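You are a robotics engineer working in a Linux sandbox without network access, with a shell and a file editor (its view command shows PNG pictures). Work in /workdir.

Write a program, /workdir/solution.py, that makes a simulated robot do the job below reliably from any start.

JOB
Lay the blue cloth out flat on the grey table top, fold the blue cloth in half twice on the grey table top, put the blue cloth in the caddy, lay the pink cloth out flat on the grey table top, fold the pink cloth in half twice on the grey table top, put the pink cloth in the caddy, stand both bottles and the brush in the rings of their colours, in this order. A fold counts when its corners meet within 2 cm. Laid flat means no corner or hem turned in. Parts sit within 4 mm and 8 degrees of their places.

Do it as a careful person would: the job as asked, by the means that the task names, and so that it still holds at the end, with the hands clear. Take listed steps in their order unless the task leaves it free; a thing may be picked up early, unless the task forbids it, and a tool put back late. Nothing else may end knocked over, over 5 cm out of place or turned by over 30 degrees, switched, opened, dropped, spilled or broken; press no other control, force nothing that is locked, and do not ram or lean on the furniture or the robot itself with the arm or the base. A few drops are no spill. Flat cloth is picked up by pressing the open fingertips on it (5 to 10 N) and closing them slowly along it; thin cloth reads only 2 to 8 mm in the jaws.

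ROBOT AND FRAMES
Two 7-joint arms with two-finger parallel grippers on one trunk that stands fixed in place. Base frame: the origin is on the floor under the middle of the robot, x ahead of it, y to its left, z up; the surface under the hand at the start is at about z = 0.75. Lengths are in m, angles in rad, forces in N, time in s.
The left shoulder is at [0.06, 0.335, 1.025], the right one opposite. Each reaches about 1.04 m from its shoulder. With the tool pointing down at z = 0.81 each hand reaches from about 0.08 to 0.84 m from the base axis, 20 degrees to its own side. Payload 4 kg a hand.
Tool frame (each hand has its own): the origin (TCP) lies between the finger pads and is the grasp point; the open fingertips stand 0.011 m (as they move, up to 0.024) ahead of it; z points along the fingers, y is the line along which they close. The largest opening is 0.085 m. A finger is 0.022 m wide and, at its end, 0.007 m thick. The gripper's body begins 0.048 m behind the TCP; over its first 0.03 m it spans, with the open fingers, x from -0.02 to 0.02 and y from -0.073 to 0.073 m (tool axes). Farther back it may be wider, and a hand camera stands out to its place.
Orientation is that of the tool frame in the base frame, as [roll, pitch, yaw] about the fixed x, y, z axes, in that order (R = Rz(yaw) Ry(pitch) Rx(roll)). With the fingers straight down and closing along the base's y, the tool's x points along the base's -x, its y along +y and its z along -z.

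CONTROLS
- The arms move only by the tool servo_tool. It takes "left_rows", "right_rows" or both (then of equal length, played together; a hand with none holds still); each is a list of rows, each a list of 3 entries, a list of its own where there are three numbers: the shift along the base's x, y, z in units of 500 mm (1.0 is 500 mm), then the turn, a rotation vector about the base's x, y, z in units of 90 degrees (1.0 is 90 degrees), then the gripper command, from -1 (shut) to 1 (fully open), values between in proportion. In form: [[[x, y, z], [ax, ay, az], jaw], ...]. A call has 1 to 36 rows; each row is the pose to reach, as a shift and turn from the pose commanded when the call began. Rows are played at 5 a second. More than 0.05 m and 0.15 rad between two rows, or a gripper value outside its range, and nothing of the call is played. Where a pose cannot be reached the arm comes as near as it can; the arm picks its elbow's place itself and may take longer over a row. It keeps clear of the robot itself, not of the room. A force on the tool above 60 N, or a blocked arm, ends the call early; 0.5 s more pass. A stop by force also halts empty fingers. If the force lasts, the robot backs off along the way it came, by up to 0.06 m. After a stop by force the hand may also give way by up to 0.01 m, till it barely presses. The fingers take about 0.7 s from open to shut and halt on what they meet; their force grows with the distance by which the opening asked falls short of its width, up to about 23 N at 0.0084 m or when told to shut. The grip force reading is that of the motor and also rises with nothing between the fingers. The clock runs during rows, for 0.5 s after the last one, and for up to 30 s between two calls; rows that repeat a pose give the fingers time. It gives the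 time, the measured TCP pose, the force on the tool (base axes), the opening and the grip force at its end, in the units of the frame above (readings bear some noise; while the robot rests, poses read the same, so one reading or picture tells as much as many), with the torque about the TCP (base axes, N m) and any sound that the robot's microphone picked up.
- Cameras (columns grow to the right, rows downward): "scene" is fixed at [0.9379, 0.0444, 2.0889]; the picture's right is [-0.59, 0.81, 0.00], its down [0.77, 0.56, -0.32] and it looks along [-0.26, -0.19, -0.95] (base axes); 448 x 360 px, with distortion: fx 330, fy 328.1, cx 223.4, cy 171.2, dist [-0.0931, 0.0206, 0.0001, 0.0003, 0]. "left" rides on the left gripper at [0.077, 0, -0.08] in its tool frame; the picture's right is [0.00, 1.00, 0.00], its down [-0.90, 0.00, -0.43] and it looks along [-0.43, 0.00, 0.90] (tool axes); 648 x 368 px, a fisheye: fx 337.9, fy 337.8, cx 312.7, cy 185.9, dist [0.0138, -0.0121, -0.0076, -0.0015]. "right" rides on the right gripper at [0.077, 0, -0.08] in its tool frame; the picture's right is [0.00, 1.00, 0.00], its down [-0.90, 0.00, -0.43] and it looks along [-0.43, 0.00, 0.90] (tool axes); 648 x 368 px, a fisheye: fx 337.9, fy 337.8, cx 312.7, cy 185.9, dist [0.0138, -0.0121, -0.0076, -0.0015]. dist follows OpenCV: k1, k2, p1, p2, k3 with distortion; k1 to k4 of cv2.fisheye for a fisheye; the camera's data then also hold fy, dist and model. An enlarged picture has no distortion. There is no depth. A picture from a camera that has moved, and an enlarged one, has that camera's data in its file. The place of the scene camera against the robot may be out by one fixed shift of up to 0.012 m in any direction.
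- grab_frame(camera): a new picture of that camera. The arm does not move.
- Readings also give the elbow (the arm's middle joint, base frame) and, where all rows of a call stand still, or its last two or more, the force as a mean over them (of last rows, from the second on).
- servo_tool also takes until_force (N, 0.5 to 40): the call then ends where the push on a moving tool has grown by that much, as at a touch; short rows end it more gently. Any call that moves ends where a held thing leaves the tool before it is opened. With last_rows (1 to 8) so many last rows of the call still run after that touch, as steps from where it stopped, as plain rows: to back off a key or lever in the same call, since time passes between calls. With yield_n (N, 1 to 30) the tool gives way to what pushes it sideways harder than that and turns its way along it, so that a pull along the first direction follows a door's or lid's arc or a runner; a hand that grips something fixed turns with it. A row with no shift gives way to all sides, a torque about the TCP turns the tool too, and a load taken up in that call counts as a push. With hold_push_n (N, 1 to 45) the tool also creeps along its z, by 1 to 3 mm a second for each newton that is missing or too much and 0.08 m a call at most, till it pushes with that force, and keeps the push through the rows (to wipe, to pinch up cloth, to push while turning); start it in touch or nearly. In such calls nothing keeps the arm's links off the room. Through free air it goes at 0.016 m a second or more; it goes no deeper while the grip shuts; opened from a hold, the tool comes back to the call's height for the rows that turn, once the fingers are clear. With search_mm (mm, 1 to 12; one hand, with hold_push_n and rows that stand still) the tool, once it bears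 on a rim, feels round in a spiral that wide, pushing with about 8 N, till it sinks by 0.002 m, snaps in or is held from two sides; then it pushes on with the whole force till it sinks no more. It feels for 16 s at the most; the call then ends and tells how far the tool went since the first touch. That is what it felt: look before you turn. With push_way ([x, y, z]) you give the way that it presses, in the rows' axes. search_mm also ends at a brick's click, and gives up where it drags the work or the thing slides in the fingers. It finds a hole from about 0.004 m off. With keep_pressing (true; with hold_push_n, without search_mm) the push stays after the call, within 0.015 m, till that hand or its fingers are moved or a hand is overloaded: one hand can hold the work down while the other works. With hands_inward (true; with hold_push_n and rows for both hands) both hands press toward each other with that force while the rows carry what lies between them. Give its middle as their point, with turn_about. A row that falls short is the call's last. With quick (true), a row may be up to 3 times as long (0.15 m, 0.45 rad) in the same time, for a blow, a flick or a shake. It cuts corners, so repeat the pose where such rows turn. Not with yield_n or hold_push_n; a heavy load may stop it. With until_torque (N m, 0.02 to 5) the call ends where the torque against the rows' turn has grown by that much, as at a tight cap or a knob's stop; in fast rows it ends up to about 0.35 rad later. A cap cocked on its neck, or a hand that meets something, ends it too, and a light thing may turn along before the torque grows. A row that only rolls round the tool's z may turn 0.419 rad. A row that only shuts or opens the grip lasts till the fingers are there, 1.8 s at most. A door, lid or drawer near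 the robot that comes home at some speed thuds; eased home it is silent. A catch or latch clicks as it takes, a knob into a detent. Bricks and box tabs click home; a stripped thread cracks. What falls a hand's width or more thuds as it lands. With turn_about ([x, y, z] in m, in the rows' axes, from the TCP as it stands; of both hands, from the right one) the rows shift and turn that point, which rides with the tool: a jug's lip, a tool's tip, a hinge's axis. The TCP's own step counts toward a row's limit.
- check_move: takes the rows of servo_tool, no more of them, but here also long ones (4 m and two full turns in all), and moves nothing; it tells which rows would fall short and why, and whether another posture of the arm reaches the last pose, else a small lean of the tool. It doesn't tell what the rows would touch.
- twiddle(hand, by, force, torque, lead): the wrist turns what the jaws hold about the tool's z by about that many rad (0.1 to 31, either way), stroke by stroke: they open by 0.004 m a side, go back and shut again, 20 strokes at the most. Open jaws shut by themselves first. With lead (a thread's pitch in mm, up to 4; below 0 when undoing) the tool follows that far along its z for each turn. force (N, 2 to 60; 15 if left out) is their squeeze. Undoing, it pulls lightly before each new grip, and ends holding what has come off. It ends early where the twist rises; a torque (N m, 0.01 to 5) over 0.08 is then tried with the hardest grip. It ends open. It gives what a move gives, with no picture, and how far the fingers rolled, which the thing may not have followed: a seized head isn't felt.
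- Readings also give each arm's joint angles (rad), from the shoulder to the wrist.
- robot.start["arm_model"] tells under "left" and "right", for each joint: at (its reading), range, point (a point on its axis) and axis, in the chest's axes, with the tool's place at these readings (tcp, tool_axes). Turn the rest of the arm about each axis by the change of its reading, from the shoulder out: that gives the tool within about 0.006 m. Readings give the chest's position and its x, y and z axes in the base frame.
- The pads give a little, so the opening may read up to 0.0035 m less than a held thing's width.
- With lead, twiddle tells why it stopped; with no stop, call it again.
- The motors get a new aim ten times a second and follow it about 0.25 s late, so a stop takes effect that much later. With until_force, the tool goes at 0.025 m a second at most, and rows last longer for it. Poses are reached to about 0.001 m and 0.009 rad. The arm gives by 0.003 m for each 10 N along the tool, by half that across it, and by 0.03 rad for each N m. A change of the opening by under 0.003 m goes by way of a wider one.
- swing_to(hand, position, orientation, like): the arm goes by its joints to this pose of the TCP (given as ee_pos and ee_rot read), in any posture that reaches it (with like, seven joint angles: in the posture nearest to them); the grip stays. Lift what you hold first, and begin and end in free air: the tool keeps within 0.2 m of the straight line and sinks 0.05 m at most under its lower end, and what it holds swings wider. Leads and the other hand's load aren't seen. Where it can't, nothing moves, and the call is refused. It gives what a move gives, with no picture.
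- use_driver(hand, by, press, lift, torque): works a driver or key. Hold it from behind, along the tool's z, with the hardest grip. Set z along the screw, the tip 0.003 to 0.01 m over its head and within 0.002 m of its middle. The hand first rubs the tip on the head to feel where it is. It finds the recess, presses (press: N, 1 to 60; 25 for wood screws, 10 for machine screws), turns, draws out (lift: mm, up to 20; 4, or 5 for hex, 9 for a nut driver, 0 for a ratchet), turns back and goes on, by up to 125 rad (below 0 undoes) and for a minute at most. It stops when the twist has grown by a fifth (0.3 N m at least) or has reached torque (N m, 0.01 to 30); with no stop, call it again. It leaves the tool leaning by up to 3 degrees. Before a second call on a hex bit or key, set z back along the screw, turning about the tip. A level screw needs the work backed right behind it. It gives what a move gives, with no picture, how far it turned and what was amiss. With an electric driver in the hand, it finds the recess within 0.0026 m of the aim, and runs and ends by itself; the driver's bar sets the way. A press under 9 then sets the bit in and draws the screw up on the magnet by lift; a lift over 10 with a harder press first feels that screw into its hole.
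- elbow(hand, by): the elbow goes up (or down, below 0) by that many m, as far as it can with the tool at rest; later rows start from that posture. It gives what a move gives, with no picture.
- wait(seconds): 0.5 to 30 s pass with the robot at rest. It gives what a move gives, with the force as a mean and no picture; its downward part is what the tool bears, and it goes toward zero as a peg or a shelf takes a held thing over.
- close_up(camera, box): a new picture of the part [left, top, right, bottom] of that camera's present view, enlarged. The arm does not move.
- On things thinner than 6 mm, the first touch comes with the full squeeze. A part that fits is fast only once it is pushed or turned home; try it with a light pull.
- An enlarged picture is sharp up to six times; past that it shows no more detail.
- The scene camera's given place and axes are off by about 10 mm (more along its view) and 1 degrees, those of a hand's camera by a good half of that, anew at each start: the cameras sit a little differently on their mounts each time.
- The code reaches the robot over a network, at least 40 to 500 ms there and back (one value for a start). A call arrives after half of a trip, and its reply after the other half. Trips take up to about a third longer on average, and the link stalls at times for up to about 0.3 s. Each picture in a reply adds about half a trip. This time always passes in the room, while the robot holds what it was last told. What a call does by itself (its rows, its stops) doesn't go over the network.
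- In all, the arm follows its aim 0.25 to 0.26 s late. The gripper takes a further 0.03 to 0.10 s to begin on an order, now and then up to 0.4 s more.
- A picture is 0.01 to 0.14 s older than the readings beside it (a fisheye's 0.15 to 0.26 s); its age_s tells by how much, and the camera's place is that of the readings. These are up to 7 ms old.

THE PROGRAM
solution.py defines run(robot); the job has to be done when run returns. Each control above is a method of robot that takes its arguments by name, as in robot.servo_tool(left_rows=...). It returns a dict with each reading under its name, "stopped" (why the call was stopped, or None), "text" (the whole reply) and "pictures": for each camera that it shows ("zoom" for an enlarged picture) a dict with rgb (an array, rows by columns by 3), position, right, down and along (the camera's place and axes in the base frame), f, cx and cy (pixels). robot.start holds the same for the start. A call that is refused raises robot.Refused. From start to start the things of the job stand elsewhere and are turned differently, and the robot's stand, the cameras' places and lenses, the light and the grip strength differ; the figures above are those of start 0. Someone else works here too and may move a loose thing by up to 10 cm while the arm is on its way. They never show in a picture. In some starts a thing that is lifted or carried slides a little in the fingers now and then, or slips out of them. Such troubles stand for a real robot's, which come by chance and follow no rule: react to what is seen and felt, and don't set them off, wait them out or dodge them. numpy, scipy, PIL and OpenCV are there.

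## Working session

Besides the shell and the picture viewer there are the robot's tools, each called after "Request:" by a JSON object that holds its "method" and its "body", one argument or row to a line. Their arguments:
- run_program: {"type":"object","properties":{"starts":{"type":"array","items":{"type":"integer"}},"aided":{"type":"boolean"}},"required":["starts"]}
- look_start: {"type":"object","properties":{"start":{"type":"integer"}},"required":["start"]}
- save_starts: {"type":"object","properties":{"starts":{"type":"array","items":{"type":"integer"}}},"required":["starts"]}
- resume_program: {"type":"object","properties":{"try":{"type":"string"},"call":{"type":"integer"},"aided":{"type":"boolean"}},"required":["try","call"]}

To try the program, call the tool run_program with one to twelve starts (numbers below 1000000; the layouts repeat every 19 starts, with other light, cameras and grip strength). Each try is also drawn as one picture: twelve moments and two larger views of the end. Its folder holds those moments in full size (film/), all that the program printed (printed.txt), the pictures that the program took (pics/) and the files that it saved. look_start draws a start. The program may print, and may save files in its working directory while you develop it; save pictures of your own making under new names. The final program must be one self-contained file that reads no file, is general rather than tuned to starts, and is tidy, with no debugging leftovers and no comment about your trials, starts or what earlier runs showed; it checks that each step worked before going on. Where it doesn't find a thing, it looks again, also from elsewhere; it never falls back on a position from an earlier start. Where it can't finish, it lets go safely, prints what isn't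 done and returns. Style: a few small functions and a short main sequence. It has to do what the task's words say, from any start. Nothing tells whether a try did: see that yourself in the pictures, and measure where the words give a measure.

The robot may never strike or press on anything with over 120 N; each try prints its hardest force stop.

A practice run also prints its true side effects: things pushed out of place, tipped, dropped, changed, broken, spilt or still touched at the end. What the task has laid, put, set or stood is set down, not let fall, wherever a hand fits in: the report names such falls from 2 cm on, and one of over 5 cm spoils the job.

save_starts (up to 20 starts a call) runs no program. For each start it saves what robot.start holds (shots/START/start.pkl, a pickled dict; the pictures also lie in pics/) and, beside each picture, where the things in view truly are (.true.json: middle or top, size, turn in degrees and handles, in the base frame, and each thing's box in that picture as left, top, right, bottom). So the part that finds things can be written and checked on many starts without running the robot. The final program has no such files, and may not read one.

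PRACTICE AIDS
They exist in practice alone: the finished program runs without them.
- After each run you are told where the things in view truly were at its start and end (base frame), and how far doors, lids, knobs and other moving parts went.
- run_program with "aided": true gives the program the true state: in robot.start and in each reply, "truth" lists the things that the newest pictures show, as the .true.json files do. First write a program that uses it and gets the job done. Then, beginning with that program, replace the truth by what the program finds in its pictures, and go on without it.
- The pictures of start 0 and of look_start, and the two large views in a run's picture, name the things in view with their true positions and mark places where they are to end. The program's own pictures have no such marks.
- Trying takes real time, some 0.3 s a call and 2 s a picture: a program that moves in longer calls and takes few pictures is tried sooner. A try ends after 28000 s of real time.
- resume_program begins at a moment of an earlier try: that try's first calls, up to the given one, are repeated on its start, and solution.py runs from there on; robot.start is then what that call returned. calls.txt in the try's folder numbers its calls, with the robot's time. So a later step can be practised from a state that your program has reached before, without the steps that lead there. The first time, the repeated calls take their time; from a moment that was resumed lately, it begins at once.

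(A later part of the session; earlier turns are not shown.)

```bash
cd /workdir; cat dev/c_cloth.py
```

```text
# ---------------------------------------------------------------- seeing cloth

CLOTH = 0.26  # side of a cloth
STEP = 0.002  # spacing of the points of an outline
NEAR, FAR, RIGHT = [3, 0], [2, 1], [0, 1]  # the sides of a box, the left hand's corner first


def area(outline):
    return cv2.contourArea(outline.astype(np.float32))


def middle(outline):
    return (outline.min(axis=0) + outline.max(axis=0)) / 2


def depth_in(outline, xy):
    return cv2.pointPolygonTest(outline.astype(np.float32), (float(xy[0]), float(xy[1])), True)


def cloth_outline(pic, colour, height=0.003):
    """The cloth's outline on the table, anticlockwise, and whether all of it is in the picture."""
    mask = cv2.morphologyEx(colour_mask(pic, colour), cv2.MORPH_CLOSE, np.ones((3, 3)))
    blobs = cv2.findContours(mask, cv2.RETR_EXTERNAL, cv2.CHAIN_APPROX_NONE)[0]
    if not blobs:
        return None, False
    pixels = max(blobs, key=cv2.contourArea)[:, 0]
    points = on_plane(pic, gaussian_filter1d(pixels.astype(float), 1.0, axis=0, mode="wrap"), height)
    if area(points) < 0.003:
        return None, False
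    run = np.r_[0, np.cumsum(norm(np.diff(points, axis=0)))]
    outline = np.array([np.interp(np.arange(0, run[-1], STEP), run, c) for c in points.T]).T
    return outline, pixels.min() > 0 and (pixels < np.array(mask.shape[::-1]) - 1).all()


def locate_cloth(rig, colour):
    """Roughly where the cloth lies, by the scene camera or else by looking about with the hands."""
    travel(rig, {})
    for pic in itertools.chain([rig.picture("scene")], outlooks(rig, (0.55, rig.between + 0.25))):
        outline, _ = cloth_outline(pic, colour, 0.015)
        if outline is not None:
            return middle(outline)
    raise Unfinished(f"the {colour} cloth is not to be seen")


def see_cloth(rig, colour, xy, hand="right"):
    """The outline of the cloth, which is expected near xy."""
    for _ in range(4):
        outline, whole = cloth_outline(view(rig, hand, xy, **(LEFT_VIEW if hand == "left" else {})), colour)
        if whole and norm(middle(outline) - xy) < 0.08:
            return outline
        xy = locate_cloth(rig, colour) if outline is None else middle(outline)
    raise Unfinished(f"there is no clear view of the {colour} cloth")


def tips(outline):
    """The outline's tips: the index, the likeness to a corner (0 to 1) and the way into the cloth."""
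    def angles(reach):
        back, ahead = (np.roll(outline, k, axis=0) - outline for k in (reach, -reach))
        return (bearing(back.T) - bearing(ahead.T)) % 360
    fine, plain, broad = angles(4), angles(9), angles(22)
    found = np.flatnonzero((plain == minimum_filter1d(plain, 17, mode="wrap")) & (plain < 145))
    unlike = (np.maximum(0, fine - 105) / 35) ** 2 + ((plain - 88) / 40) ** 2 + ((broad - 88) / 35) ** 2
    into = unit(gaussian_filter1d(outline, 10, axis=0, mode="wrap") - outline)
    return [(i, 1 / (1 + unlike[i]), into[i]) for i in found]


def fit_box(outline):
    """Corners of the four straight sides that fit the outline: near right, far right, far left, near left."""
    centre, size, angle = cv2.minAreaRect(outline.astype(np.float32))
    ways = [heading(nearest(angle, 0, 90) + turn) for turn in (180, 270, 0, 90)]
    lines = []
    for way in ways:
        out, along = (outline - centre) @ way, (outline - centre) @ across(way)
        side = (out > 0) & (np.abs(along) < 0.8 * np.abs(along).max())
        if side.sum() < 2:
            side = out > 0
        dx, dy, x, y = cv2.fitLine(outline[side].astype(np.float32) * 1000, cv2.DIST_L1, 0, 0.01, 0.001).ravel()
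        lines.append(np.cross([x / 1000, y / 1000, 1], [dx, dy, 0]))
    meets = np.cross(lines, np.roll(lines, -1, axis=0))
    return meets[:, :2] / (meets[:, 2:] + 1e-12)


def box_faults(outline, box):
    """The length of each side, the gap at each corner, and the outline's largest stray from the box."""
    sides = norm(box - np.roll(box, -1, axis=0))
    gaps = np.array([norm(outline - corner).min() for corner in box])
    return sides, gaps, max(abs(depth_in(box, point)) for point in outline)


def bluntness(outline, way):
    """How much the outline's tip in that direction falls short of a square corner."""
    offsets = outline - outline[np.argmax(outline @ way)]
    back, aside = -offsets @ way, offsets @ across(way)
    flanks = [(back > 0.008) & (back < 0.022) & (sign * aside > 0) for sign in (1, -1)]
    return np.mean([np.mean((np.abs(aside) - back)[flank]) for flank in flanks if flank.any()])


# ---------------------------------------------------------------- handling cloth

FLAP = 0.021  # an edge swept in over this width stands up between the fingers without doubling over
ROOM = 0.16  # from the middle of the cloth's place to where the fingers would come too near the caddy
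PINCH = 0.05  # opening with which a pinch begins
SHUTTING = np.array([1, 1, *np.linspace(1, 0, 8), 0])


def holders(rig):
    """The hands that are shut on cloth."""
    return [hand for hand in HANDS if rig.pose[hand][6] == 0 and rig.width(hand) > 0.0008]


def leaning(xy, yaw, back, lean, opening=0.0):
    """Fingertips on the table at xy, the wrist leaning toward `back`."""
    return make_pose(xy, 0.011 * abs(np.sin(np.radians(lean))), yaw, -lean * back, opening)


def grip_pose(hand, xy, back, leans):
    """A pinch at xy that closes across `back`, with the first of the leans that the arm reaches."""
    yaw = handy(hand, xy, bearing(back))
    poses = [leaning(xy, yaw, heading(nearest(yaw, bearing(back), 180)), lean, PINCH) for lean in leans]
    return next((pose for pose in poses if FOLDED_ARM < stretch(hand, pose) < ARM_LENGTH), None)


def pinch_spot(outline, tip, way):
    """Where to pinch near a tip, closing across `way`, so that the inner finger stands on cloth."""
    offsets = np.arange(-0.07, 0.071, STEP)
    for inset in (0.018, 0.024, 0.03, 0.036, 0.042):
        on = [s for s in offsets if depth_in(outline, tip + inset * way + s * across(way)) > 0]
        if len(on) * STEP > 0.038:
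            break
    if not on:
        return tip + 0.02 * unit(middle(outline) - tip)
    offset = on[0] + 0.009 if abs(on[0]) < abs(on[-1]) else on[-1] - 0.009
    return tip + inset * way + offset * across(way)


def pair_poses(rig, outline, pair):
    """Pinches at a pair of tips, the wrists leaning apart, or None if the hands cannot."""
    way = unit(pair[0] - pair[1])
    spots = [pinch_spot(outline, tip, -SIDE[hand] * way) for hand, tip in zip(HANDS, pair)]
    gap = norm(spots[0] - spots[1])
    leans = [*np.arange(np.interp(gap, (0.09, 0.16), (12, 4)), 32, 4), *([0, -6, -12] if gap > 0.19 else [])]
    poses = {hand: grip_pose(hand, xy, SIDE[hand] * way, leans) for hand, xy in zip(HANDS, spots)}
    feasible = way[1] > 0.55 and spots[1][1] > rig.between - ROOM and all(pose is not None for pose in poses.values())
    return poses if feasible else None


def drawn_back(opening):
    """How far open fingertips stand behind shut ones."""
    return 0.013 * (max(0, opening - 0.015) / 0.07) ** 2


def gather(rig, paths, shift=(0, 0)):
    """Presses the open fingertips down and shuts them along these poses; gives the hands that then hold cloth."""
    paths = {h: [changed(pose, rise=0.002 - drawn_back(pose[6])) for pose in path] for h, path in paths.items()}
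    rig.move({h: path[:1] for h, path in paths.items()}, speed=0.05)
    rig.move({h: [changed(pose, rise=rig.pose[h][2] - path[0][2]) for pose in path] for h, path in paths.items()},
             hold_push_n=9)
    rig.move({h: [changed(rig.pose[h], shift, 0.02)] for h in paths}, speed=0.1)
    return holders(rig)


def approach(rig, poses):
    """Brings hands just above these poses, by way of their rest if they must; tells whether they got there."""
    goals = {hand: changed(pose, rise=0.03) for hand, pose in poses.items()}
    return travel(rig, goals) or (travel(rig, {}) and travel(rig, goals))


def pinch(rig, poses):
    if not approach(rig, poses):
        return []
    return gather(rig, {h: [changed(pose, opening=opening) for opening in PINCH * SHUTTING] for h, pose in poses.items()})


def withdraw(rig, hand):
    """Takes an empty hand away from the other one, which stays."""
    away = unit((rig.pose[hand] - rig.pose[OTHER[hand]])[:2])
    rig.move({hand: [reaching(hand, changed(rig.pose[hand], 0.06 * away, 0.06, opening=PINCH)),
                     changed(rest_pose(rig, hand), (0, 0.08 * SIDE[hand]))]}, **BRISK)


def let_go(rig, hands, way, opening=0.035, stroke=0.045, sink=0.0):
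    """Opens away from the cloth and strokes the held hem out along `way` with the inner finger."""
    stations = ((0, 0), (0, 0), (stroke, -sink), (stroke, -sink), (stroke, 0.03))
    rig.move({h: [changed(rig.pose[h], (opening / 2 + shift) * way, rise, opening=opening) for shift, rise in stations]
              for h in hands}, speed=0.07)


def trail(rig, hand, start, end):
    """Lets the cloth hang from one hand, then draws it out on the table from start to end."""
    way, yaw = unit(end - start), handy(hand, end, bearing(end - start) + 90)
    up = changed(rig.pose[hand], 0.25 * (start - rig.pose[hand][:2]), 0.22)
    top = make_pose(start, 0.37, yaw, 25 * outward(hand, start))
    if rig.move({hand: [reaching(hand, up), reaching(hand, top)]}, spin=12, quick=True):
        rig.move({hand: [reaching(hand, make_pose(end - 0.03 * way, 0.036, yaw)),
                         reaching(hand, make_pose(end, 0.009, yaw))]}, speed=0.18)
    let_go(rig, [hand], way)


def lay_down(rig, place):
    """Draws the cloth out at its place if a hand still holds it."""
    for hand in holders(rig)[:1]:
        withdraw(rig, OTHER[hand])
        trail(rig, hand, place + [0, 0.03 - 0.14 * SIDE[hand]], place + [0, 0.03 + 0.12 * SIDE[hand]])


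def spread(rig, place, front):
    """Lifts the cloth with both hands, pulls it taut and draws it onto the table over the front edge."""
    top, far = (place[0] - 0.06, CLOTH + 0.03, 0), place[0] + CLOTH / 2

    def pose(hand, gap, lean, x, height, tip):
        y = place[1] + max(0, gap - 0.22) / 2 + SIDE[hand] * gap / 2
        return make_pose((x, y), height, 270 * SIDE[hand], (tip, -lean * SIDE[hand]))

    def path(hand, gap, stations):
        lean = next((lean for lean in range(8, 26, 2) if in_reach(hand, pose(hand, gap, lean, far + 0.04, 0.04, 0))), 26)
        return [reaching(hand, pose(hand, gap, lean, *station)) for station in stations]

    def move(gap, *stations, **options):
        return rig.move({hand: path(hand, gap, stations) for hand in HANDS}, **options)

    def apart():
        return norm(rig.pose["left"][:2] - rig.pose["right"][:2])
    if move(apart(), (top[0], 0.22, 0), top):
        if apart() < 0.16:
            rig.wait(0.5)
        move(1.36 * CLOTH, top, speed=0.025, until_force=3)
    if len(holders(rig)) == 2 and move(apart() - 0.006, (front - 0.05, 0.27, -15), (front - 0.05, 0.18, -20),
                                       (far - 0.07, 0.026, 0), (far - 0.025, 0.006, 0), speed=0.15):
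        let_go(rig, HANDS, X[:2])


def best_single(rig, outline, hand, dice):
    """A pinch for one hand across the likeliest corner within its reach."""
    centre = middle(outline)
    ranked = sorted(tips(outline), key=lambda tip: -tip[1] - 3 * norm(outline[tip[0]] - centre) - dice())
    for xy, way in [(outline[i] + 0.03 * into, into) for i, _, into in ranked if outline[i, 1] > rig.between - ROOM] + [(centre, outward(hand, centre))]:
        pose = grip_pose(hand, xy, -way if way @ outward(hand, xy) > 0 else way, range(0, 25, 4))
        if pose is not None:
            return {hand: pose}
    return None


def likely_pairs(outline, last, dice):
    """Pairs of tips, the left one first, by their likelihood of being neighbouring corners other than those held last."""
    choices, found = [], sorted(tips(outline), key=lambda tip: -outline[tip[0], 1])
    for (i, first, _), (j, second, _) in itertools.combinations(found, 2):
        gap, abreast = norm(outline[i] - outline[j]), unit(outline[i] - outline[j])[1]
        if gap > 0.14:
            straight = gap / (STEP * min((j - i) % len(outline), (i - j) % len(outline)))
            again = sum(norm(last - outline[k]).min() < 0.06 for k in (i, j)) if len(last) else 0
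            choices.append((first + second + 2 * straight + 1 / (1 + ((gap - 0.25) / 0.05) ** 2)
                            + 0.25 * abreast - (0, 0.2, 1.5)[again] + dice(), outline[[i, j]]))
    return [pair for _, pair in sorted(choices, key=lambda choice: -choice[0])]


def fetch(rig, colour, start, end):
    """Takes the cloth from where it lies and draws it out from start to end."""
    random = np.random.default_rng(0)
    xy = locate_cloth(rig, colour)
    hand = "left" if xy[1] > rig.between - ROOM else "right"
    for attempt in range(6):
        outline = see_cloth(rig, colour, xy, hand)
        xy, poses = middle(outline), best_single(rig, outline, hand, lambda: random.normal(0, 0.2 * attempt))
        if poses and pinch(rig, poses):
            return trail(rig, hand, *(start, end)[::SIDE[hand]])
    raise Unfinished(f"the {colour} cloth could not be picked up")
```

```bash
cd /workdir; cat dev/d_fold.py; cat dev/x_rep.py; cat dev/debug.py
```

```text
# ---------------------------------------------------------------- taking and laying an edge

def feel_front(rig):
    """Where the table's front edge is, by touching it from the robot's side."""
    for y in (-0.06, 0.02):
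        start = make_pose((0.22, y), -0.012, 0)
        if approach(rig, {"right": start}):
            rig.move({"right": [start, changed(start, (0.3, 0))]}, until_force=4)
            rig.move({"right": [rig.pose["right"]] * 10}, hold_push_n=7, push_way=X.tolist())
            edge, push = rig.measured("right")[0][0] + FINGER / 2, -rig.reply["right_wrist_force"][0]
            log("NOTE front %.4f %.1f" % (edge, push))
            rig.move({"right": [changed(rig.pose["right"], (-0.01, 0), rise) for rise in (0, 0.04)]})
            if push > 3:
                return edge
    raise Unfinished("the table's edge is not to be felt")


def ahead(corners):
    """The way across the edge between these corners, away from the robot."""
    return across(unit(corners[1] - corners[0]))


def spanning(goals, corners):
    """The two goals, drawn together or apart till the corners span them."""
    return goals.mean(axis=0) + (goals - goals.mean(axis=0)) * norm(corners[0] - corners[1]) / norm(goals[0] - goals[1])


def edge_grips(corners):
    """For each hand a pose on the edge between the corners, a little in from its own one."""
    way, gap = unit(corners[0] - corners[1]), norm(corners[0] - corners[1])
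    lean = np.interp(gap, (0.13, 0.2), (LEAN2, 2))
    return {h: leaning(corner - np.interp(gap, (0.13, 0.2), (INSET2 if h == "right" else 0.02, INSET)) * SIDE[h] * way, nearest(bearing(way), 270 * SIDE[h], 180), SIDE[h] * way, lean)
            for h, corner in zip(HANDS, corners)}


def sweep(hand, clamp, way, depth, front, scoop):
    """Poses in which the inner finger stays on the cloth while the outer one turns its edge up.

    The hand is tilted at first, so that the outer finger begins below the table top and lifts the hem as it shuts."""
    def pose(span, tilt, lean=0):
        opening = span * heading(tilt)[0]
        return changed(clamp, -opening / 2 * heading(tilt)[0] * way, 0.011 * heading(lean)[1] - opening / 2 * heading(tilt)[1],
                       tilt * way + [0, lean * SIDE[hand]], opening)

    def roomy(tilt, lean):
        start = pose(depth + 0.014, tilt, lean)
        return stretch(hand, start) > FOLDED_ARM and (abs(start[3]) < 180 or behind(start, HAND_LENGTH)[0] > 0.16)

    postures = [(tilt, 0) for tilt in np.arange(scoop, 10, -1)] + [(10, lean) for lean in range(40)]
    scoop, lean = next((posture for posture in postures if roomy(*posture)), (10, 0))
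    ledge = np.clip(clamp[0] - front, 0.012, depth)
    spans = [*(depth + 0.001 * np.array([14, 14, 11, 8, 5, 3])), *np.linspace(depth + 0.002, ledge - 0.002, 14), 0.005, 0, 0]
    return [pose(span, np.interp(span - ledge, WINDOW if abs(clamp[3]) > 180 else WINDOW2, (0, scoop)), lean) for span in spans]


def take_edge(rig, grips, way, depth, front, scoop=None):
    """Sweeps that much of an edge into the fingers, or a little more where it must; tells whether they hold it."""
    for extra in (0, 0.004, 0.01):
        paths = {h: sweep(h, changed(grip, (depth + extra) * way), way, depth + extra, front, scoop or SCOOP) for h, grip in grips.items()}
        if not extra and not approach(rig, {h: path[0] for h, path in paths.items()}):
            break
        held = gather(rig, paths, 0.012 * way)
        grips = {h: grip for h, grip in grips.items() if h not in held}
        if not grips:
            return True
    return False


def lay_poses(goals, fall):
    """Where the hands must hold an edge that falls that far ahead of them, for its corners to land on the goals."""
    return {h: changed(grip, -fall * ahead(goals), HEIGHT) for h, grip in edge_grips(goals).items()}


def carry_edge(rig, paths):
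    """Takes both hands along these poses; tells whether they kept the edge."""
    return rig.move({h: [reaching(h, pose) for pose in path] for h, path in paths.items()}, 0.12) and len(holders(rig)) == 2


def lay(rig, paths, way):
    """Carries the held edge along these poses and lets it fall along `way`; tells whether both hands kept it."""
    kept = carry_edge(rig, paths)
    if kept:
        look(rig, "right")
        if way is not X[:2] and way[1]: tagged(rig, "held", None)
        let_go(rig, HANDS, way, 0.05, *STROKE)
        if way[1]: rig.wait(0.5); tagged(rig, "laid", NARROW)
    return kept


# ---------------------------------------------------------------- flattening, folding and stowing


def best_hem(outline, dice):
    """The turn that brings the likeliest whole hem toward the robot, or None unless the cloth lies nearly open."""
    box = fit_box(outline)
    sides, gaps, _ = box_faults(outline, box)
    hems = []
    for i, bother in enumerate((0.012, 0.016, 0.012, 0)):
        ends = [i, (i + 1) % 4]
        bow = max(abs(depth_in(outline, xy)) for xy in np.linspace(*box[ends], 11)[2:-2])
        if abs(sides[i] - CLOTH) < 0.016 and gaps[ends].max() < 0.024 and bow < 0.006:
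            hems.append((gaps[ends].sum() + abs(sides[i] - CLOTH) + bother + 0.03 * dice(), 90 - bearing(box[i] - box[ends[1]])))
    return nearest(min(hems)[1], 0) if hems and area(outline) > 0.75 * CLOTH ** 2 else None


def stroke_corners(rig, outline):
    """Strokes open and presses the corners of an open cloth that are turned in; tells whether there were any."""
    box = fit_box(outline)
    sides, gaps, _ = box_faults(outline, box)
    turned = np.flatnonzero(((gaps > 0.01) | (ears(outline) > EAR)) & (gaps < 0.035) & (np.abs(sides - CLOTH).max() < 0.025))
    for i in turned:
        hand, way = HANDS[int(i < 2)], unit(box[i] - box.mean(axis=0))
        start, end = (reaching(hand, make_pose(box[i] + along * way, 0.003, handy(hand, box[i], bearing(way) + 90)))
                      for along in (-0.025 - 2 * gaps[i], -0.003))
        if end[1] > rig.between - ROOM and approach(rig, {hand: start}):
            log("NOTE stroke", i)
            rig.move({hand: [start, end]}, speed=0.05)
            rig.move({hand: [rig.pose[hand]] * 15}, hold_push_n=6)
    return len(turned) > 0


def twirl(rig, colour, xy, goal, turn):
    """Presses the open fingertips on the cloth at xy, turns it and slides it to the goal; gives its outline then."""
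    log("NOTE twirl %.0f" % turn)
    yaw = min(-80, bearing(outward("right", goal)) - 200 + abs(turn) / 2) - abs(turn) / 2
    drag(rig, {"right": [reaching("right", make_pose(spot, 0.003 - drawn_back(OPEN), yaw + angle / 2, opening=OPEN))
                         for spot, angle in ((xy, -turn), ((xy + goal) / 2, turn), (goal, turn))]})
    return see_cloth(rig, colour, goal)


def drag(rig, paths):
    """Presses lightly on the cloth at the first poses and draws it along the others."""
    if approach(rig, {h: path[0] for h, path in paths.items()}) and rig.move({h: path[:1] for h, path in paths.items()}, 0.05):
        rig.move(paths, speed=0.05, hold_push_n=4)
        rig.move({h: [changed(rig.pose[h], rise=0.03)] for h in paths}, speed=0.1)


def ears(outline):
    box = fit_box(outline)
    return np.array([bluntness(outline, way) for way in unit(box - box.mean(axis=0))])


def is_flat(outline, ear):
    sides, gaps, stray = box_faults(outline, fit_box(outline))
    log("NOTE ears", *np.round(1000 * ears(outline)).astype(int))
    return np.abs(sides - CLOTH).max() < 0.011 and max(*gaps, stray) < 0.01 and ears(outline).max() < ear


def slide(rig, box, side, goal):
    """Presses the open fingertips on the cloth, turns that side toward the robot and slides its middle to the goal."""
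    turn, pivot = nearest(90 - bearing(box[side[0]] - box[side[1]]), 0), box[NEAR].mean(axis=0) + 0.065 * ahead(box[NEAR])

    def turned(pose, angle):
        return np.r_[pivot + rotated(pose[:2] - pivot, angle), pose[2], pose[3] + angle, rotated(pose[4:6], angle), pose[6]]

    starts = {h: changed(grip, 0.065 * ahead(box[NEAR]), 0.003 - drawn_back(0.075), opening=0.075)
              for h, grip in edge_grips(box[NEAR]).items()}
    starts["right"][3] += 180 * (turn < -45)
    shift = goal - turned(make_pose(box[side].mean(axis=0), 0, 0), turn)[:2]
    paths = {h: [turned(starts[h], angle) for angle in np.linspace(0, turn, 2 + int(abs(turn) / 5))] for h in HANDS}
    drag(rig, {h: [*path, changed(path[-1], shift)] for h, path in paths.items()})


def bring_to_edge(rig, colour, box, side, goal):
    """Slides the cloth till that side juts over the table's edge at the goal; gives its box then, or None.

    A jutting side droops and looks shorter than it is, so its place is reckoned from the far side."""
    width, depths = norm(box[side[0]] - box[side[1]]), norm(box[side] - box[np.subtract(side[::-1], 2)])
    for _ in range(3):
        slide(rig, box, side, goal)
        box, side = fit_box(see_cloth(rig, colour, goal + [depths.mean() / 2, 0])), NEAR
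        hidden = depths - norm(box[NEAR] - box[FAR])
        if abs(norm(box[3] - box[0]) - width) > 0.015 or hidden.mean() > 0.02:
            break
        box[NEAR] -= np.clip(hidden.mean(), 0, 0.01) * ahead(box[NEAR])
        log("NOTE jut", *np.round(1000 * (goal - box[NEAR])[:, 0]).astype(int), "hid %.0f" % (1000 * hidden.mean()))
        if np.abs(box[NEAR] - goal)[:, 0].max() < 0.0055:
            return box
    return None


def square_up(rig, colour, outline, place, front):
    """Lifts the cloth by its near hem and draws it onto the table over the front edge; tells whether that was done."""
    stations = ((front + 0.1, 0.15, 0), (front + 0.12, 0.27, 0), (front - 0.05, 0.26, -20), (front - 0.05, 0.16, -20),
                (front + 0.1, 0.04, 0))
    missing = np.interp(box_faults(outline, fit_box(outline))[1][NEAR], (0.007, 0.025), (0, 0.025))
    box = bring_to_edge(rig, colour, fit_box(outline), NEAR, np.array([front - JUT, max(0, place[1] - 0.035)]))
    if box is None:
        return False
    log("NOTE square")
    corners = box[NEAR] + np.outer(missing * [-1, 1], Y[:2])
    ends = lay_poses(spanning(place + CLOTH / 2 * np.array([(1, 1), (1, -1)]), corners), FLAP)
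    paths = {h: [*(changed(end, (x - end[0], 0), height - HEIGHT, (tip, 0)) for x, height, tip in stations), end]
             for h, end in ends.items()}
    return take_edge(rig, edge_grips(corners), ahead(corners), FLAP, front) and lay(rig, paths, X[:2])


def shake_out(rig, colour, outline, place, front, last, dice):
    """Spreads the cloth by its likeliest corners, first turning them abreast; gives the places where it let them go."""
    pairs = likely_pairs(outline, last, dice)
    if pairs and not pair_poses(rig, outline, pairs[0]):
        turn = nearest(90 - bearing(pairs[0][0] - pairs[0][1]), 0, 180)
        expected = place + [0.02, 0] + [rotated(tip - middle(outline), turn) for tip in pairs[0]]
        outline = twirl(rig, colour, middle(outline), place + [0.02, 0], turn)
        pairs = sorted(likely_pairs(outline, [], dice), key=lambda pair: norm(pair - expected).sum())
    poses = next(filter(None, (pair_poses(rig, outline, pair) for pair in pairs)), best_single(rig, outline, "left", dice))
    if poses and len(pinch(rig, poses)) == 2:
        spread(rig, place, front)
        if not holders(rig):
            return np.array([rig.pose[h][:2] - [0.075, 0] for h in HANDS])
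    return []


def flatten(rig, colour, place, front):
    """Spreads the cloth again and again, by ever better corners and at last by a hem, till it lies flat; gives its outline."""
    def dice():
        return random.normal(0, min(0.3, 0.04 * attempt))

    random, last, hems, squared, near_misses = np.random.default_rng(int(rig.reply["time"])), [], 0, False, 0
    for attempt in range(ROUNDS):
        outline = see_cloth(rig, colour, place)
        if stroke_corners(rig, outline):
            outline = see_cloth(rig, colour, place)
        if squared and is_flat(outline, EAR + 0.0007 * near_misses):
            return outline
        turn, near_misses = best_hem(outline, dice) if hems < 4 else None, near_misses + squared
        if turn is None:
            last, hems, squared = shake_out(rig, colour, outline, place, front, last, dice), 0, False
        else:
            if abs(turn) > 25:
                outline = twirl(rig, colour, middle(outline), place + [0.02, 0], turn)
            last, hems, squared = [], hems + 1, square_up(rig, colour, outline, place, front)
        lay_down(rig, place)
    raise Unfinished(f"the {colour} cloth does not lie flat")


def corner_below(rig, hand, colour, corner, way):
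    """Where a far corner of the cloth, expected at `corner`, is by the camera of the hand above it."""
    pic = rig.picture(hand, NARROW)
    rim = np.argwhere(cv2.morphologyEx(cv2.medianBlur(colour_mask(pic, colour), 7), cv2.MORPH_GRADIENT, np.ones((2, 2))))
    points = on_plane(pic, rim[:, ::-1], 0.003) if len(rim) else rim
    points = points[norm(points - corner) < 0.024]
    out = points @ (way + SIDE[hand] * across(way))
    found = points[out > out.max() - 0.001].mean(axis=0) if len(points) else corner
    log("NOTE c" + hand[0], *np.round(1000 * (found - corner)).astype(int)); log("CORNER", hand, found.tolist())
    return found


def fold(rig, colour, box, front, fall, aside):
    """Lays the near side, which juts over the table's edge, on the far one; tells whether the hands kept it."""
    if not take_edge(rig, edge_grips(box[NEAR]), ahead(box[NEAR]), FLAP, front):
        return False
    far, way, ends = box[FAR], ahead(box[FAR]), lay_poses(spanning(box[FAR], box[NEAR]), fall + BACK)
    paths = {h: [changed(rig.pose[h] + share * (ends[h] - rig.pose[h]), rise=rise) for share, rise in ARC] for h in HANDS}
    for _ in range(3):
        if not carry_edge(rig, paths):
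            return False
        rig.wait(0.5)
        far = np.array([corner_below(rig, h, colour, corner, way) for h, corner in zip(HANDS, far)])
        goals = spanning(far, box[NEAR])
        ends = lay_poses(goals + (far[1] - goals[1] if aside is None else aside * across(way)), fall)
        if max(norm((ends[h] - rig.pose[h])[:3]) for h in HANDS) < 0.005:
            return lay(rig, {h: [ends[h]] for h in HANDS}, way)
        paths = {h: [changed(ends[h], -0.005 * way, HOP), ends[h]] for h in HANDS}
    return lay(rig, paths, way)


def take_pack(rig, colour, box, front):
    """Slides the folded cloth's four hems over the table's edge and takes them together; tells whether it holds them."""
    side, y = RIGHT, box[:, 1].mean() + 0.03
    for _ in range(3):
        goal = np.array([front - JUT2 + norm(box[side].mean(axis=0) - box.mean(axis=0)), y])
        box = fit_box(twirl(rig, colour, box.mean(axis=0), goal, nearest(-bearing(ahead(box[side])), 0)))
        side, way = NEAR, ahead(box[NEAR])
        log("NOTE jut", *np.round(1000 * (front - box[NEAR, 0])).astype(int))
        if np.abs(box[NEAR, 0] - front + JUT2).max() < 0.006:
            grip = make_pose(box[NEAR].mean(axis=0), 0, bearing(way) - 90)
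            return any(take_edge(rig, {"right": grip}, way, front + 0.01 - grip[0], front, scoop) for scoop in (27.5, 22, 16))
    return False


def stow(rig, caddy, along):
    """Turns the held cloth and draws it over the caddy's rim, to lie that far along the caddy."""
    start = rig.pose["right"][:2] + [0.012, 0]
    stations = ((0.16, 0.06, 10), (0.06, 0.055, 15), (-0.025, 0.035, 20), (-0.04, 0.014, 20))
    path = [*(make_pose(start + [0.085, 0] - 0.085 * heading(turn), 0.055, turn - 90) for turn in range(0, 91, 10)),
            *(make_pose(on_caddy(caddy, (along, side)), height, caddy[2], (0, tip)) for side, height, tip in stations)]
    if rig.move({"right": [reaching("right", pose) for pose in path]}, speed=0.1):
        look(rig, "right")
        pose = changed(rig.pose["right"], (0, -0.008), opening=0.03)
        rig.move({"right": [pose, pose, pose, changed(pose, (0, -0.012), 0.02), changed(pose, rise=0.06)]}, speed=0.05)


def folded_box(rig, colour, xy, width):
    """The box of the cloth near xy if it is a clean one, half a cloth deep and that wide; else None."""
    outline = see_cloth(rig, colour, xy)
    sides, gaps, stray = box_faults(outline, fit_box(outline))
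    return fit_box(outline) if np.abs(sides - [CLOTH / 2, width] * 2).max() < 0.022 and stray < 0.02 else None


def fold_and_stow(rig, colour, place, front, caddy, along):
    """One go at laying the cloth flat, folding it twice and putting it in the caddy; tells whether all went well."""
    box = fit_box(flatten(rig, colour, place, front))
    for side, y, width, fall, aside in ((NEAR, max(0, place[1] - 0.035), CLOTH, 0.018, 0.004), (RIGHT, max(0.025, place[1] - 0.1), CLOTH / 2, 0.025, None)):
        box = bring_to_edge(rig, colour, box, side, np.array([front - JUT, y]))
        if box is None or not fold(rig, colour, box, front, fall, aside):
            return False
        box = folded_box(rig, colour, box[FAR].mean(axis=0) - [CLOTH / 4, 0], width)
        if box is None:
            return False
    oblique(rig, box, colour)
    if along is None: return False
    caddy = find_caddy(rig, caddy[:2])
    if not take_pack(rig, colour, box, front):
        return False
    stow(rig, caddy, along)
    box = None if holders(rig) else folded_box(rig, colour, on_caddy(caddy, (along, 0)), CLOTH / 2)
    if box is not None: oblique(rig, box, colour)
    return box is not None

def run(robot):
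    global COLOUR, SCOOP, WINDOW, WINDOW2, INSET, INSET2, LEAN2
    rig = Rig(robot); V = int(rig.reply['left_ee_pos'][0] * 1e4)
    caddy = find_caddy(rig, SHOULDER["right"][:2] + [0.55, 0])
    rig.between = max(-0.03, caddy[1] + 0.29)
    front = feel_front(rig)
    place = np.array([max(0.5, front + 0.16), rig.between])
    log("BEGIN", caddy.tolist(), place.tolist(), front)
    if locate_cloth(rig, "pink")[1] < place[1] + 0.3:
        fetch(rig, "pink", caddy[:2] + [0.25, 0.69], caddy[:2] + [0.06, 0.69])
    for COLOUR, along in (("blue", 0.079), ("pink", -0.079)):
        for go in range(4):
            V += 1; v = V % 4; log('NOTE variant', v)
            SCOOP, WINDOW = ((15, (0.002, 0.010)), (28, (0.001, 0.011)))[v % 2]
            INSET, INSET2, LEAN2 = ((0.02, 0.02, 10), (0.04, 0.032, 11))[v // 2]
            WINDOW2 = ((-0.002, 0.002), (0.002, 0.018))[COLOUR == "blue"]
            fetch(rig, COLOUR, place - [0, 0.13], place + [0, 0.13])
            for hand in 2 * HANDS:
                if hand not in rig.mount:
                    calibrate(rig, hand, middle(see_cloth(rig, COLOUR, place)))
            if fold_and_stow(rig, COLOUR, place, front, caddy, along if go else None):
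                break
            lay_down(rig, place)
            if rig.reply["time"] > 1350: return


# ---- practice only
import time, pickle, sys
LOG = open("log.txt", "w")
KEPT = []
def log(*a):
    print(*a, file=LOG, flush=True)
def truth(name, things=None):
    return next((t for t in (things or KEPT[-1]["truth"] or []) if t["name"] == name), None)
def dump():
    pickle.dump(KEPT[-1], open("k%03d.pkl" % (len(KEPT) - 1), "wb"))
def fmt(v):
    if isinstance(v, Rig): return ""
    if isinstance(v, Part): return v.colour
    if isinstance(v, np.ndarray): return str(np.round(v, 4).tolist()) if v.size < 13 else "arr"
    if isinstance(v, dict): return "pic" if "rgb" in v else "{" + ", ".join(f"{fmt(k)}: {fmt(x)}" for k, x in v.items()) + "}"
    if isinstance(v, (list, tuple)): return "(" + ", ".join(map(fmt, v)) + ")"
    if isinstance(v, float): return "%.4f" % v
    return "" if callable(v) else str(v)
class Spy:
    def __init__(self, robot):
        self.r, self.start, self.Refused, self.n, self.t0 = robot, robot.start, robot.Refused, 0, time.time()
    def __getattr__(self, name):
        def call(**k):
            r = getattr(self.r, name)(**k); self.n += 1; self.last = r
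            if name in ("swing_to", "elbow"): log("  SWING", k)
            for line in r["text"].split("\n"):
                if "sound" in line or "heard" in line or "thud" in line: log("  SOUND", line)
            return r
        return call
_move, _picture = Rig.move, Rig.picture
def move(self, paths, *a, **k):
    ok = _move(self, paths, *a, **k)
    for h, p in paths.items():
        log("   #%d t=%.0f w%.0f" % (self.robot.n, self.reply["time"], time.time() - self.robot.t0), sys._getframe(1).f_code.co_name, h, "%.3f %.3f %.3f %.0f %.0f %.0f %.3f" % tuple(p[-1]), "miss %.0f" % (1000 * self.miss(h, p[-1])), "w", self.width(h), "F", self.reply[h + "_wrist_force"], "q", *np.round(self.reply[h + "_joint angles"], 1), "elb %.2f" % self.reply[h + "_elbow"][1], "" if ok else "NOTOK", (self.reply["stopped"] or "")[8:80])
    if not ok and "until_force" not in k: log("     TEXT", " | ".join(l for l in self.reply["text"].split("\n") if not l.startswith(("left_", "right_", "chest", "time")))[:500])
    return ok
def picture(self, camera, box=None):
    pic = _picture(self, camera, box)
    if KEPT: KEPT[-1] = None
    KEPT.append({**{k: v for k, v in pic.items() if k != "rgb"}, "camera": camera, "truth": self.robot.last.get("truth"), "png": cv2.imencode(".jpg", pic["rgb"][..., ::-1], [cv2.IMWRITE_JPEG_QUALITY, 97, cv2.IMWRITE_JPEG_SAMPLING_FACTOR, cv2.IMWRITE_JPEG_SAMPLING_FACTOR_444])[1], "call": self.robot.n, "by": [sys._getframe(i).f_code.co_name for i in (1, 2, 3)]})
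    log("   #%d pic" % self.robot.n, len(KEPT) - 1, camera); dump()
    return pic
Rig.move, Rig.picture = move, picture
def trace(name, after=None):
    f = globals().get(name)
    if f is None: return
    def g(*a, **k):
        r = f(*a, **k)
        log(name, fmt(a), "->", fmt(r))
        if after: after(a, r)
        return r
    globals()[name] = g
def after_see(a, r):
    t = truth(a[1] + " cloth") or {}
    KEPT[-1].update(centre=middle(r), colour=a[1]); dump()
    log("SEEN k%03d #%d t=%.0f %s cover %.2f" % (len(KEPT) - 1, a[0].robot.n, a[0].reply["time"], a[1], area(r) / 0.26 ** 2), [np.round(np.array(v) * 1000).astype(int).tolist() for v in box_faults(r, fit_box(r))], t.get("own_corners"), t.get("lies_open"), t.get("top_z"))
def after_pinch(a, r):
    log("WIDTHS", [a[0].width(h) for h in a[1]])
    if KEPT: KEPT[-1].setdefault("marks", []).extend(p[-1][:2] for p in a[1].values()); KEPT[-1]["note"] = " ".join("%s%.1f" % (h[0], 1000 * a[0].width(h)) for h in a[1]); dump()
trace("see_cloth", after_see); trace("gather", after_pinch); trace("calibrate", lambda a, r: log("MOUNT", fmt(a[0].mount)))
for _n in ("spread", "locate_cloth", "part_in", "ring_in", "caddy_in", "pick_part", "seat_part", "raise_part"): trace(_n)
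_run = run
def run(robot):
    try: _run(Spy(robot))
    except Exception:
        import traceback; log("NOTE CRASH", traceback.format_exc().split("\n")[-2]); log(traceback.format_exc())
def peek(rig):
    rig.picture("scene")
    log("NOTE peek #%d" % rig.robot.n, [(t.get("own_corners")) for t in KEPT[-1]["truth"] or [] if t["name"] == COLOUR + " cloth"], [np.round(rig.measured(h)[0], 3).tolist() for h in HANDS])
    for h in (): cv2.imwrite("p%03d%s.png" % (rig.robot.n, h[0]), rig.robot.close_up(camera=h, box=[193, 128, 433, 368])["pictures"]["zoom"]["rgb"][..., ::-1])
def snap(rig, h):
    cv2.imwrite("p%03d%s.png" % (rig.robot.n, h[0]), rig.robot.close_up(camera=h, box=[193, 100, 433, 340])["pictures"]["zoom"]["rgb"][..., ::-1])
def watch(rig, xy, height=0.13):
    rig.move({"left": [reaching("left", make_pose(np.add(xy, (0, 0.2)), height, 270, (0, -45), OPEN))]}, **BRISK)
def side(rig):
    m = rig.robot.close_up(camera="left", box=[213, 130, 413, 330])["pictures"]["zoom"]["rgb"][::-1, ::-1, ::-1]
    cv2.imwrite("p%03ds.png" % rig.robot.n, m)
    log("NOTE peek #%d" % rig.robot.n, [(t.get("own_corners")) for t in rig.robot.last.get("truth") or [] if t["name"] == COLOUR + " cloth"], np.round(rig.measured("right")[0], 3).tolist())
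def snap(rig, h):
    cv2.imwrite("p%03d%s.png" % (rig.robot.n, h[0]), rig.robot.close_up(camera=h, box=[193, 100, 433, 340])["pictures"]["zoom"]["rgb"][..., ::-1])
    log("NOTE peek #%d" % (rig.robot.n - 1), [(t.get("own_corners")) for t in rig.robot.last.get("truth") or [] if t["name"] == COLOUR + " cloth"], np.round(rig.measured(h)[0], 3).tolist())
SNAP = [193, 100, 433, 340]
def snap(rig, h):
    cv2.imwrite("p%03d%s.png" % (rig.robot.n, h[0]), rig.robot.close_up(camera=h, box=SNAP)["pictures"]["zoom"]["rgb"][..., ::-1])
    log("NOTE peek #%d" % (rig.robot.n - 1), [(t.get("own_corners")) for t in rig.robot.last.get("truth") or [] if t["name"] == COLOUR + " cloth"], np.round(rig.measured(h)[0], 3).tolist())
```

```bash
cd /workdir; cat dev/e_parts.py dev/f_stand.py
```

```text
# ---------------------------------------------------------------- seeing bottles, brush and rings

# A profile runs from the foot up: height and radius in mm, and whether the piece below is coloured.
# `grip` is the height at which the fingertips take the part, `ring` the place of its ring on the caddy.
Part = namedtuple("Part", "name colour radius grip ring profile")
PARTS = (Part("polish bottle", "red", 0.015, 0.046, (0.0755, -0.114),
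              ((2, 15, 1), (31, 15, 1), (54, 15, 0), (61, 15, 1), (71, 9, 1), (90, 8.5, 1))),
         Part("spray bottle", "teal", 0.019, 0.056, (0.1385, -0.118),
              ((2, 19, 1), (43, 19, 1), (74, 19, 0), (80, 19, 1), (92, 10, 1), (106, 9, 1), (121, 6.5, 0))),
         Part("brush", "yellow", 0.013, 0.046, (0.0185, -0.112), ((2, 13, 1), (58, 13, 1), (68, 13, 0), (96, 16, 0))))
RIM, RING_RIM, FLOOR = 0.04, 0.032, 0.004  # heights on the caddy and its rings


def on_caddy(caddy, offset):
    return caddy[:2] + offset[0] * heading(caddy[2]) + offset[1] * heading(caddy[2] + 90)


def ring_profile(part):
    return [(height, 1000 * part.radius + 4, 1) for height in (2, 1000 * RING_RIM)]


def silhouette(pic, profile, spot):
    """Where a thing shows its colour if it stands at (x, y), or lies with its foot there and its top toward an angle."""
    axis, rest = (Z, 0) if len(spot) == 2 else (np.r_[heading(spot[2]), 0], profile[0][1] / 1000)
    side = unit(np.cross(axis, Z if rest else X))
    circle = heading(np.arange(0, 360, 15)).T @ [side, np.cross(axis, side)]
    rims = np.array([at(spot, rest) + (height * axis + radius * circle) / 1000 for height, radius, _ in profile])
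    image, pixels = np.zeros(pic["rgb"].shape[:2], np.uint8), (16 * pixels_of(pic, rims)).astype(np.int32)
    for i in np.argsort(-norm((rims[1:] + rims[:-1]).mean(axis=1) / 2 - pic["position"])):
        cv2.fillConvexPoly(image, cv2.convexHull(np.vstack(pixels[i:i + 2])), profile[i + 1][2], shift=4)
    return image


def sightings(pic, colour, profile, lying=False, skip=np.inf):
    """Spots where a thing of that colour and profile may be, each with its fit (1 at best), the best first."""
    mask, found = colour_mask(pic, colour), []
    _, labels, stats, centres = cv2.connectedComponentsWithStats(mask)
    gain, areas = cv2.GaussianBlur(mask.astype(np.float32), (0, 0), 2), stats[:, cv2.CC_STAT_AREA]
    likely = (areas > 80) & (norm(on_plane(pic, np.nan_to_num(centres), RIM / 2) - skip) > 0.025)
    for blob in [i for i in np.argsort(-areas) if i and likely[i]][:4]:
        for along, angle in itertools.product((0.02, 0.075), range(0, 360, 60) if lying else [0]):
            xy = on_plane(pic, centres[blob], 0.02 if lying else along)[0]
            spot = np.r_[xy - along * heading(angle), angle] if lying else xy
            simplex = spot + np.array([[-0.003, -0.003, -8], [0.006, 0, 0], [0, 0.006, 0], [0, 0, 16]])[:len(spot) + 1, :len(spot)]
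            spot = minimize(lambda s: -cv2.mean(gain, silhouette(pic, profile, s))[0], spot, method="Nelder-Mead",
                            options=dict(initial_simplex=simplex, maxfev=30 * len(spot))).x
            covered = labels[silhouette(pic, profile, spot) > 0]
            found.append((np.sum(covered > 0) / (np.sum(covered == 0) + areas[np.unique(covered[covered > 0])].sum() + 60), spot))
    return sorted(found, key=lambda sighting: -sighting[0])


def caddy_in(pic):
    """The caddy's middle and turn, by its three empty rings, or None."""
    offsets, fits = np.array([part.ring for part in PARTS]), [(0.008, None)]
    rings = [[xy for fit, xy in sightings(pic, part.colour, ring_profile(part)) if fit > 0.3] for part in PARTS]
    for spots in map(np.array, itertools.product(*rings)):
        turn = bearing(spots[1] - spots[2]) - bearing(offsets[1] - offsets[2])
        centres = np.array([on_caddy(np.r_[xy, turn], -offset) for xy, offset in zip(spots, offsets)])
        fits.append((norm(centres - centres.mean(axis=0)).max(), np.r_[centres.mean(axis=0), turn]))
    return min(fits, key=lambda fit: fit[0])[1]


def ring_in(pic, part):
    return next((xy for fit, xy in sightings(pic, part.colour, ring_profile(part)) if fit > 0.7), None)


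def part_in(pic, part, ring):
    """The spot where the part stands or lies, away from its ring, or None."""
    found = [(0.55, None)]
    for lying in (False, True):
        if max(fit for fit, _ in found) < 0.75:
            found += sightings(pic, part.colour, part.profile, lying, ring)
    spot = max(found, key=lambda sighting: sighting[0])[1]
    return toward_bristles(pic, spot) if part.name == "brush" and np.size(spot) == 3 else spot


def toward_bristles(pic, spot):
    """The spot of the lying brush, with its dark end as the top."""
    ends = np.array([at(spot[:2] + along * heading(spot[2]), 0.015) for along in (0.082, -0.022)])
    top, foot = (cv2.getRectSubPix(pic["rgb"], (9, 9), tuple(pixel)).mean() for pixel in pixels_of(pic, ends))
    return spot if top < foot else np.r_[spot[:2] + 0.06 * heading(spot[2]), spot[2] + 180]


def seated_in(pic, part, ring):
    profile = ring_profile(part) + [(height + 1000 * FLOOR, *rest) for height, *rest in part.profile[1:]]
    log("NOTE seated", fmt([(fit, 1000 * (xy - ring)) for fit, xy in sightings(pic, part.colour, profile)[:1]]))
    return any(fit > 0.55 and norm(xy - ring) < 0.012 for fit, xy in sightings(pic, part.colour, profile))


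# ---------------------------------------------------------------- standing the parts in their rings

LEAN = 18  # of the hand that holds a part, for a longer reach
CLEAR = 0.135  # a height above every part


def find_caddy(rig, xy):
    """The caddy's middle and turn: found round xy, then measured from above its rings."""
    for pic in outlooks(rig, xy):
        rough = caddy_in(pic)
        caddy = None if rough is None else caddy_in(view(rig, "right", on_caddy(rough, PARTS[0].ring)))
        if caddy is not None:
            return caddy
    raise Unfinished("the caddy is not to be seen")


def survey(rig, part, caddy):
    """Looks about till the part and its ring are found; gives the caddy and the spots of all parts."""
    spots, ring = {other: on_caddy(caddy, other.ring) for other in PARTS[:PARTS.index(part)]}, None
    for pic in outlooks(rig, on_caddy(caddy, (0, -0.13))):
        ring = ring_in(pic, part) if ring is None else ring
        if ring is not None:
            caddy = caddy + [*(ring - on_caddy(caddy, part.ring)), 0]
            seen = {other: part_in(pic, other, on_caddy(caddy, other.ring)) for other in PARTS if other not in spots}
            spots.update({other: spot for other, spot in seen.items() if spot is not None})
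        if len(spots) == len(PARTS):
            break
    if part not in spots:
        raise Unfinished(f"the {part.name} or its ring is not to be seen")
    return caddy, spots


def holding(xy, height, yaw, opening=0.0, lean=LEAN):
    """The leaning hand, its pads round an upright axis at xy and its fingertips at that height."""
    return make_pose(xy - 0.013 * np.sin(np.radians(lean)) * heading(yaw), height, yaw, -lean * heading(yaw), opening)


def free_yaw(xy, others):
    """The yaw within reach at which the open hand keeps farthest from the other parts."""
    def merit(yaw):
        room = [max(abs((spot[:2] - xy) @ heading(yaw + 90)) - 0.07, abs((spot[:2] - xy) @ heading(yaw) - 0.02) - 0.025)
                for spot in others.values()]
        return in_reach("right", holding(xy, CLEAR, yaw)), min([0.045, *room]), -abs(yaw + 180)
    return max(range(-270, -89, 10), key=merit)


def hurdle(rig, xy, others):
    """The height of the tallest thing on the right hand's way to xy."""
    line = np.linspace(rig.pose["right"][:2], xy, 50)
    return max([RIM] + [part.profile[-1][0] / 1000 for part, spot in others.items() if norm(line - spot[:2]).min() < 0.048])


def carry(rig, part, xy, yaw, others):
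    """Takes the held part to above xy, just high enough to pass over what is in the way."""
    goal = holding(xy, part.grip + hurdle(rig, xy, others) + 0.012, yaw)
    stations = (changed(rig.pose["right"], rise=max(0, goal[2] - rig.pose["right"][2])), goal)
    if holds_part(rig, part):
        rig.move({"right": [reaching("right", pose) for pose in stations]}, speed=0.1)
    return holds_part(rig, part)


def set_down(rig, part, xy, yaw, floor):
    """Lowers the held part at xy; tells how far above that floor it ends."""
    rig.move({"right": [holding(xy, part.grip + RIM + 0.008, yaw)]}, speed=0.06)
    return lower(rig, holding(xy, part.grip + floor - 0.002, yaw))


def glance(rig):
    rig.wait(0.5)
    return rig.picture("right", WIDE)


def holds_part(rig, part):
    return abs(rig.width("right") - 2 * part.radius) < 0.009


def lower(rig, pose):
    """Brings the right hand slowly down to a pose or a touch; tells how far above the pose it ends."""
    rig.move({"right": [pose]}, speed=0.025, until_force=3)
    return rig.measured("right")[0][2] - pose[2]


def grasp(rig, part, pose):
    """Comes down on the part from above and shuts the fingers on it; tells whether they hold it."""
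    pose = changed(pose, opening=2 * part.radius + 0.024)
    if travel(rig, {"right": changed(pose, rise=TABLE + CLEAR - pose[2])}, CLEAR) and lower(rig, pose) < 0.008:
        rig.move({"right": [changed(rig.pose["right"], opening=share * pose[6]) for share in (0.85, 0.7, 0.55, 0.4, 0, 0)]})
    log("WIDTHS", [rig.width("right")])
    return holds_part(rig, part)


def release(rig, part):
    """Opens the fingers gently and draws them back, along their length if they lean far."""
    pose = changed(rig.pose["right"], opening=2 * part.radius + 0.02)
    back = np.r_[behind(pose, 0.05 * (norm(pose[4:6]) > 40)), pose[3:]]
    stations = [pose, pose, back, reaching("right", changed(back, rise=max(0.01, TABLE + CLEAR - back[2])))]
    rig.move({"right": [changed(pose, opening=2 * part.radius)] * int(holds_part(rig, part)) + stations}, speed=0.1)


def pick_part(rig, part, xy, yaw, ring):
    """Checks from close by that the part still stands at xy, and takes it."""
    aside = heading(yaw + 90) * np.sign(-outward("right", xy) @ heading(yaw + 90))
    travel(rig, {"right": reaching("right", holding(xy + 0.07 * aside + 0.02 * heading(yaw), CLEAR, yaw))}, CLEAR)
    spot = part_in(glance(rig), part, ring)
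    return spot is not None and len(spot) == 2 and norm(spot - xy) < 0.015 and grasp(rig, part, holding(spot, part.grip, yaw))


def seat_part(rig, part, caddy, others):
    """Looks at the ring and lowers the held part into it; gives the ring's place if it went in."""
    yaw, ring = nearest(caddy[2], -180, 180), None
    lookouts = [on_caddy(caddy, np.add(part.ring, offset)) for offset in ((-0.025, -0.06), (-0.1, -0.06), (0.02, -0.07))]
    for xy in sorted(lookouts, key=lambda xy: hurdle(rig, xy, others)):
        if ring is None and carry(rig, part, xy, yaw, others):
            ring = ring_in(glance(rig), part)
    if ring is None or not carry(rig, part, ring, yaw, others):
        return None
    short = set_down(rig, part, ring, yaw, FLOOR)
    log("NOTE short %.1f" % (1000 * short))
    for _ in range(2):
        if short > 0.012 and holds_part(rig, part):
            rig.move({"right": [rig.pose["right"]] * 3}, hold_push_n=6, search_mm=5, push_way=[0, 0, -1])
            short = lower(rig, changed(rig.pose["right"], rise=TABLE + part.grip + FLOOR - 0.002 - rig.pose["right"][2]))
            log("NOTE search %.1f" % (1000 * short))
    return ring if short < 0.012 and holds_part(rig, part) else None


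def raise_part(rig, part, spot, xy):
    """Lays a fallen part down at xy, takes it again at a slant and swings it upright."""
    yaw = bearing(outward("right", xy)) - 90
    take = reaching("right", make_pose(spot[:2] + (part.grip + 0.005) * heading(spot[2]), 0.007, nearest(spot[2], -180, 180)))
    turn = nearest(take[3] + yaw - spot[2], yaw - 90) - take[3]
    lay = make_pose(xy, 0.007, take[3] + turn, norm(take[4:6]) * heading(bearing(take[4:6]) + turn))
    if grasp(rig, part, take) and rig.move({"right": [reaching("right", changed(p, rise=CLEAR)) for p in (take, lay)]}, 0.1):
        rig.move({"right": [changed(lay, rise=0.02)]}, speed=0.1)
        lower(rig, lay)
        slanted, upright = holding(xy, 0.01, yaw, lean=45), holding(xy, part.grip - 0.012, yaw, lean=-45)
        loose = [changed(pose, opening=2 * part.radius + 0.012) for pose in (lay, lay, lay, slanted)]
        rig.move({"right": [*loose, slanted, slanted, slanted]})
        if rig.move({"right": [changed(slanted, rise=0.04), changed(upright, rise=0.03)]}, speed=0.1):
            lower(rig, upright)
    release(rig, part)


def stand_part(rig, part, caddy):
    """Stands a part in its ring; gives the caddy as last seen."""
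    for _ in range(10):
        caddy, others = survey(rig, part, caddy)
        spot = others.pop(part)
        if len(spot) == 3:
            raise_part(rig, part, spot, on_caddy(caddy, (-0.09, 0.24)))
            continue
        yaw = free_yaw(spot, others)
        held = pick_part(rig, part, spot, yaw, on_caddy(caddy, part.ring))
        ring = seat_part(rig, part, caddy, others) if held else None
        if ring is None and carry(rig, part, spot, yaw, others):
            set_down(rig, part, spot, yaw, 0)
        release(rig, part)
        if ring is not None and seated_in(view(rig, "right", ring, 0.34, 90, (0, 20)), part, ring):
            return caddy
    raise Unfinished(f"the {part.name} is not in its ring")
```

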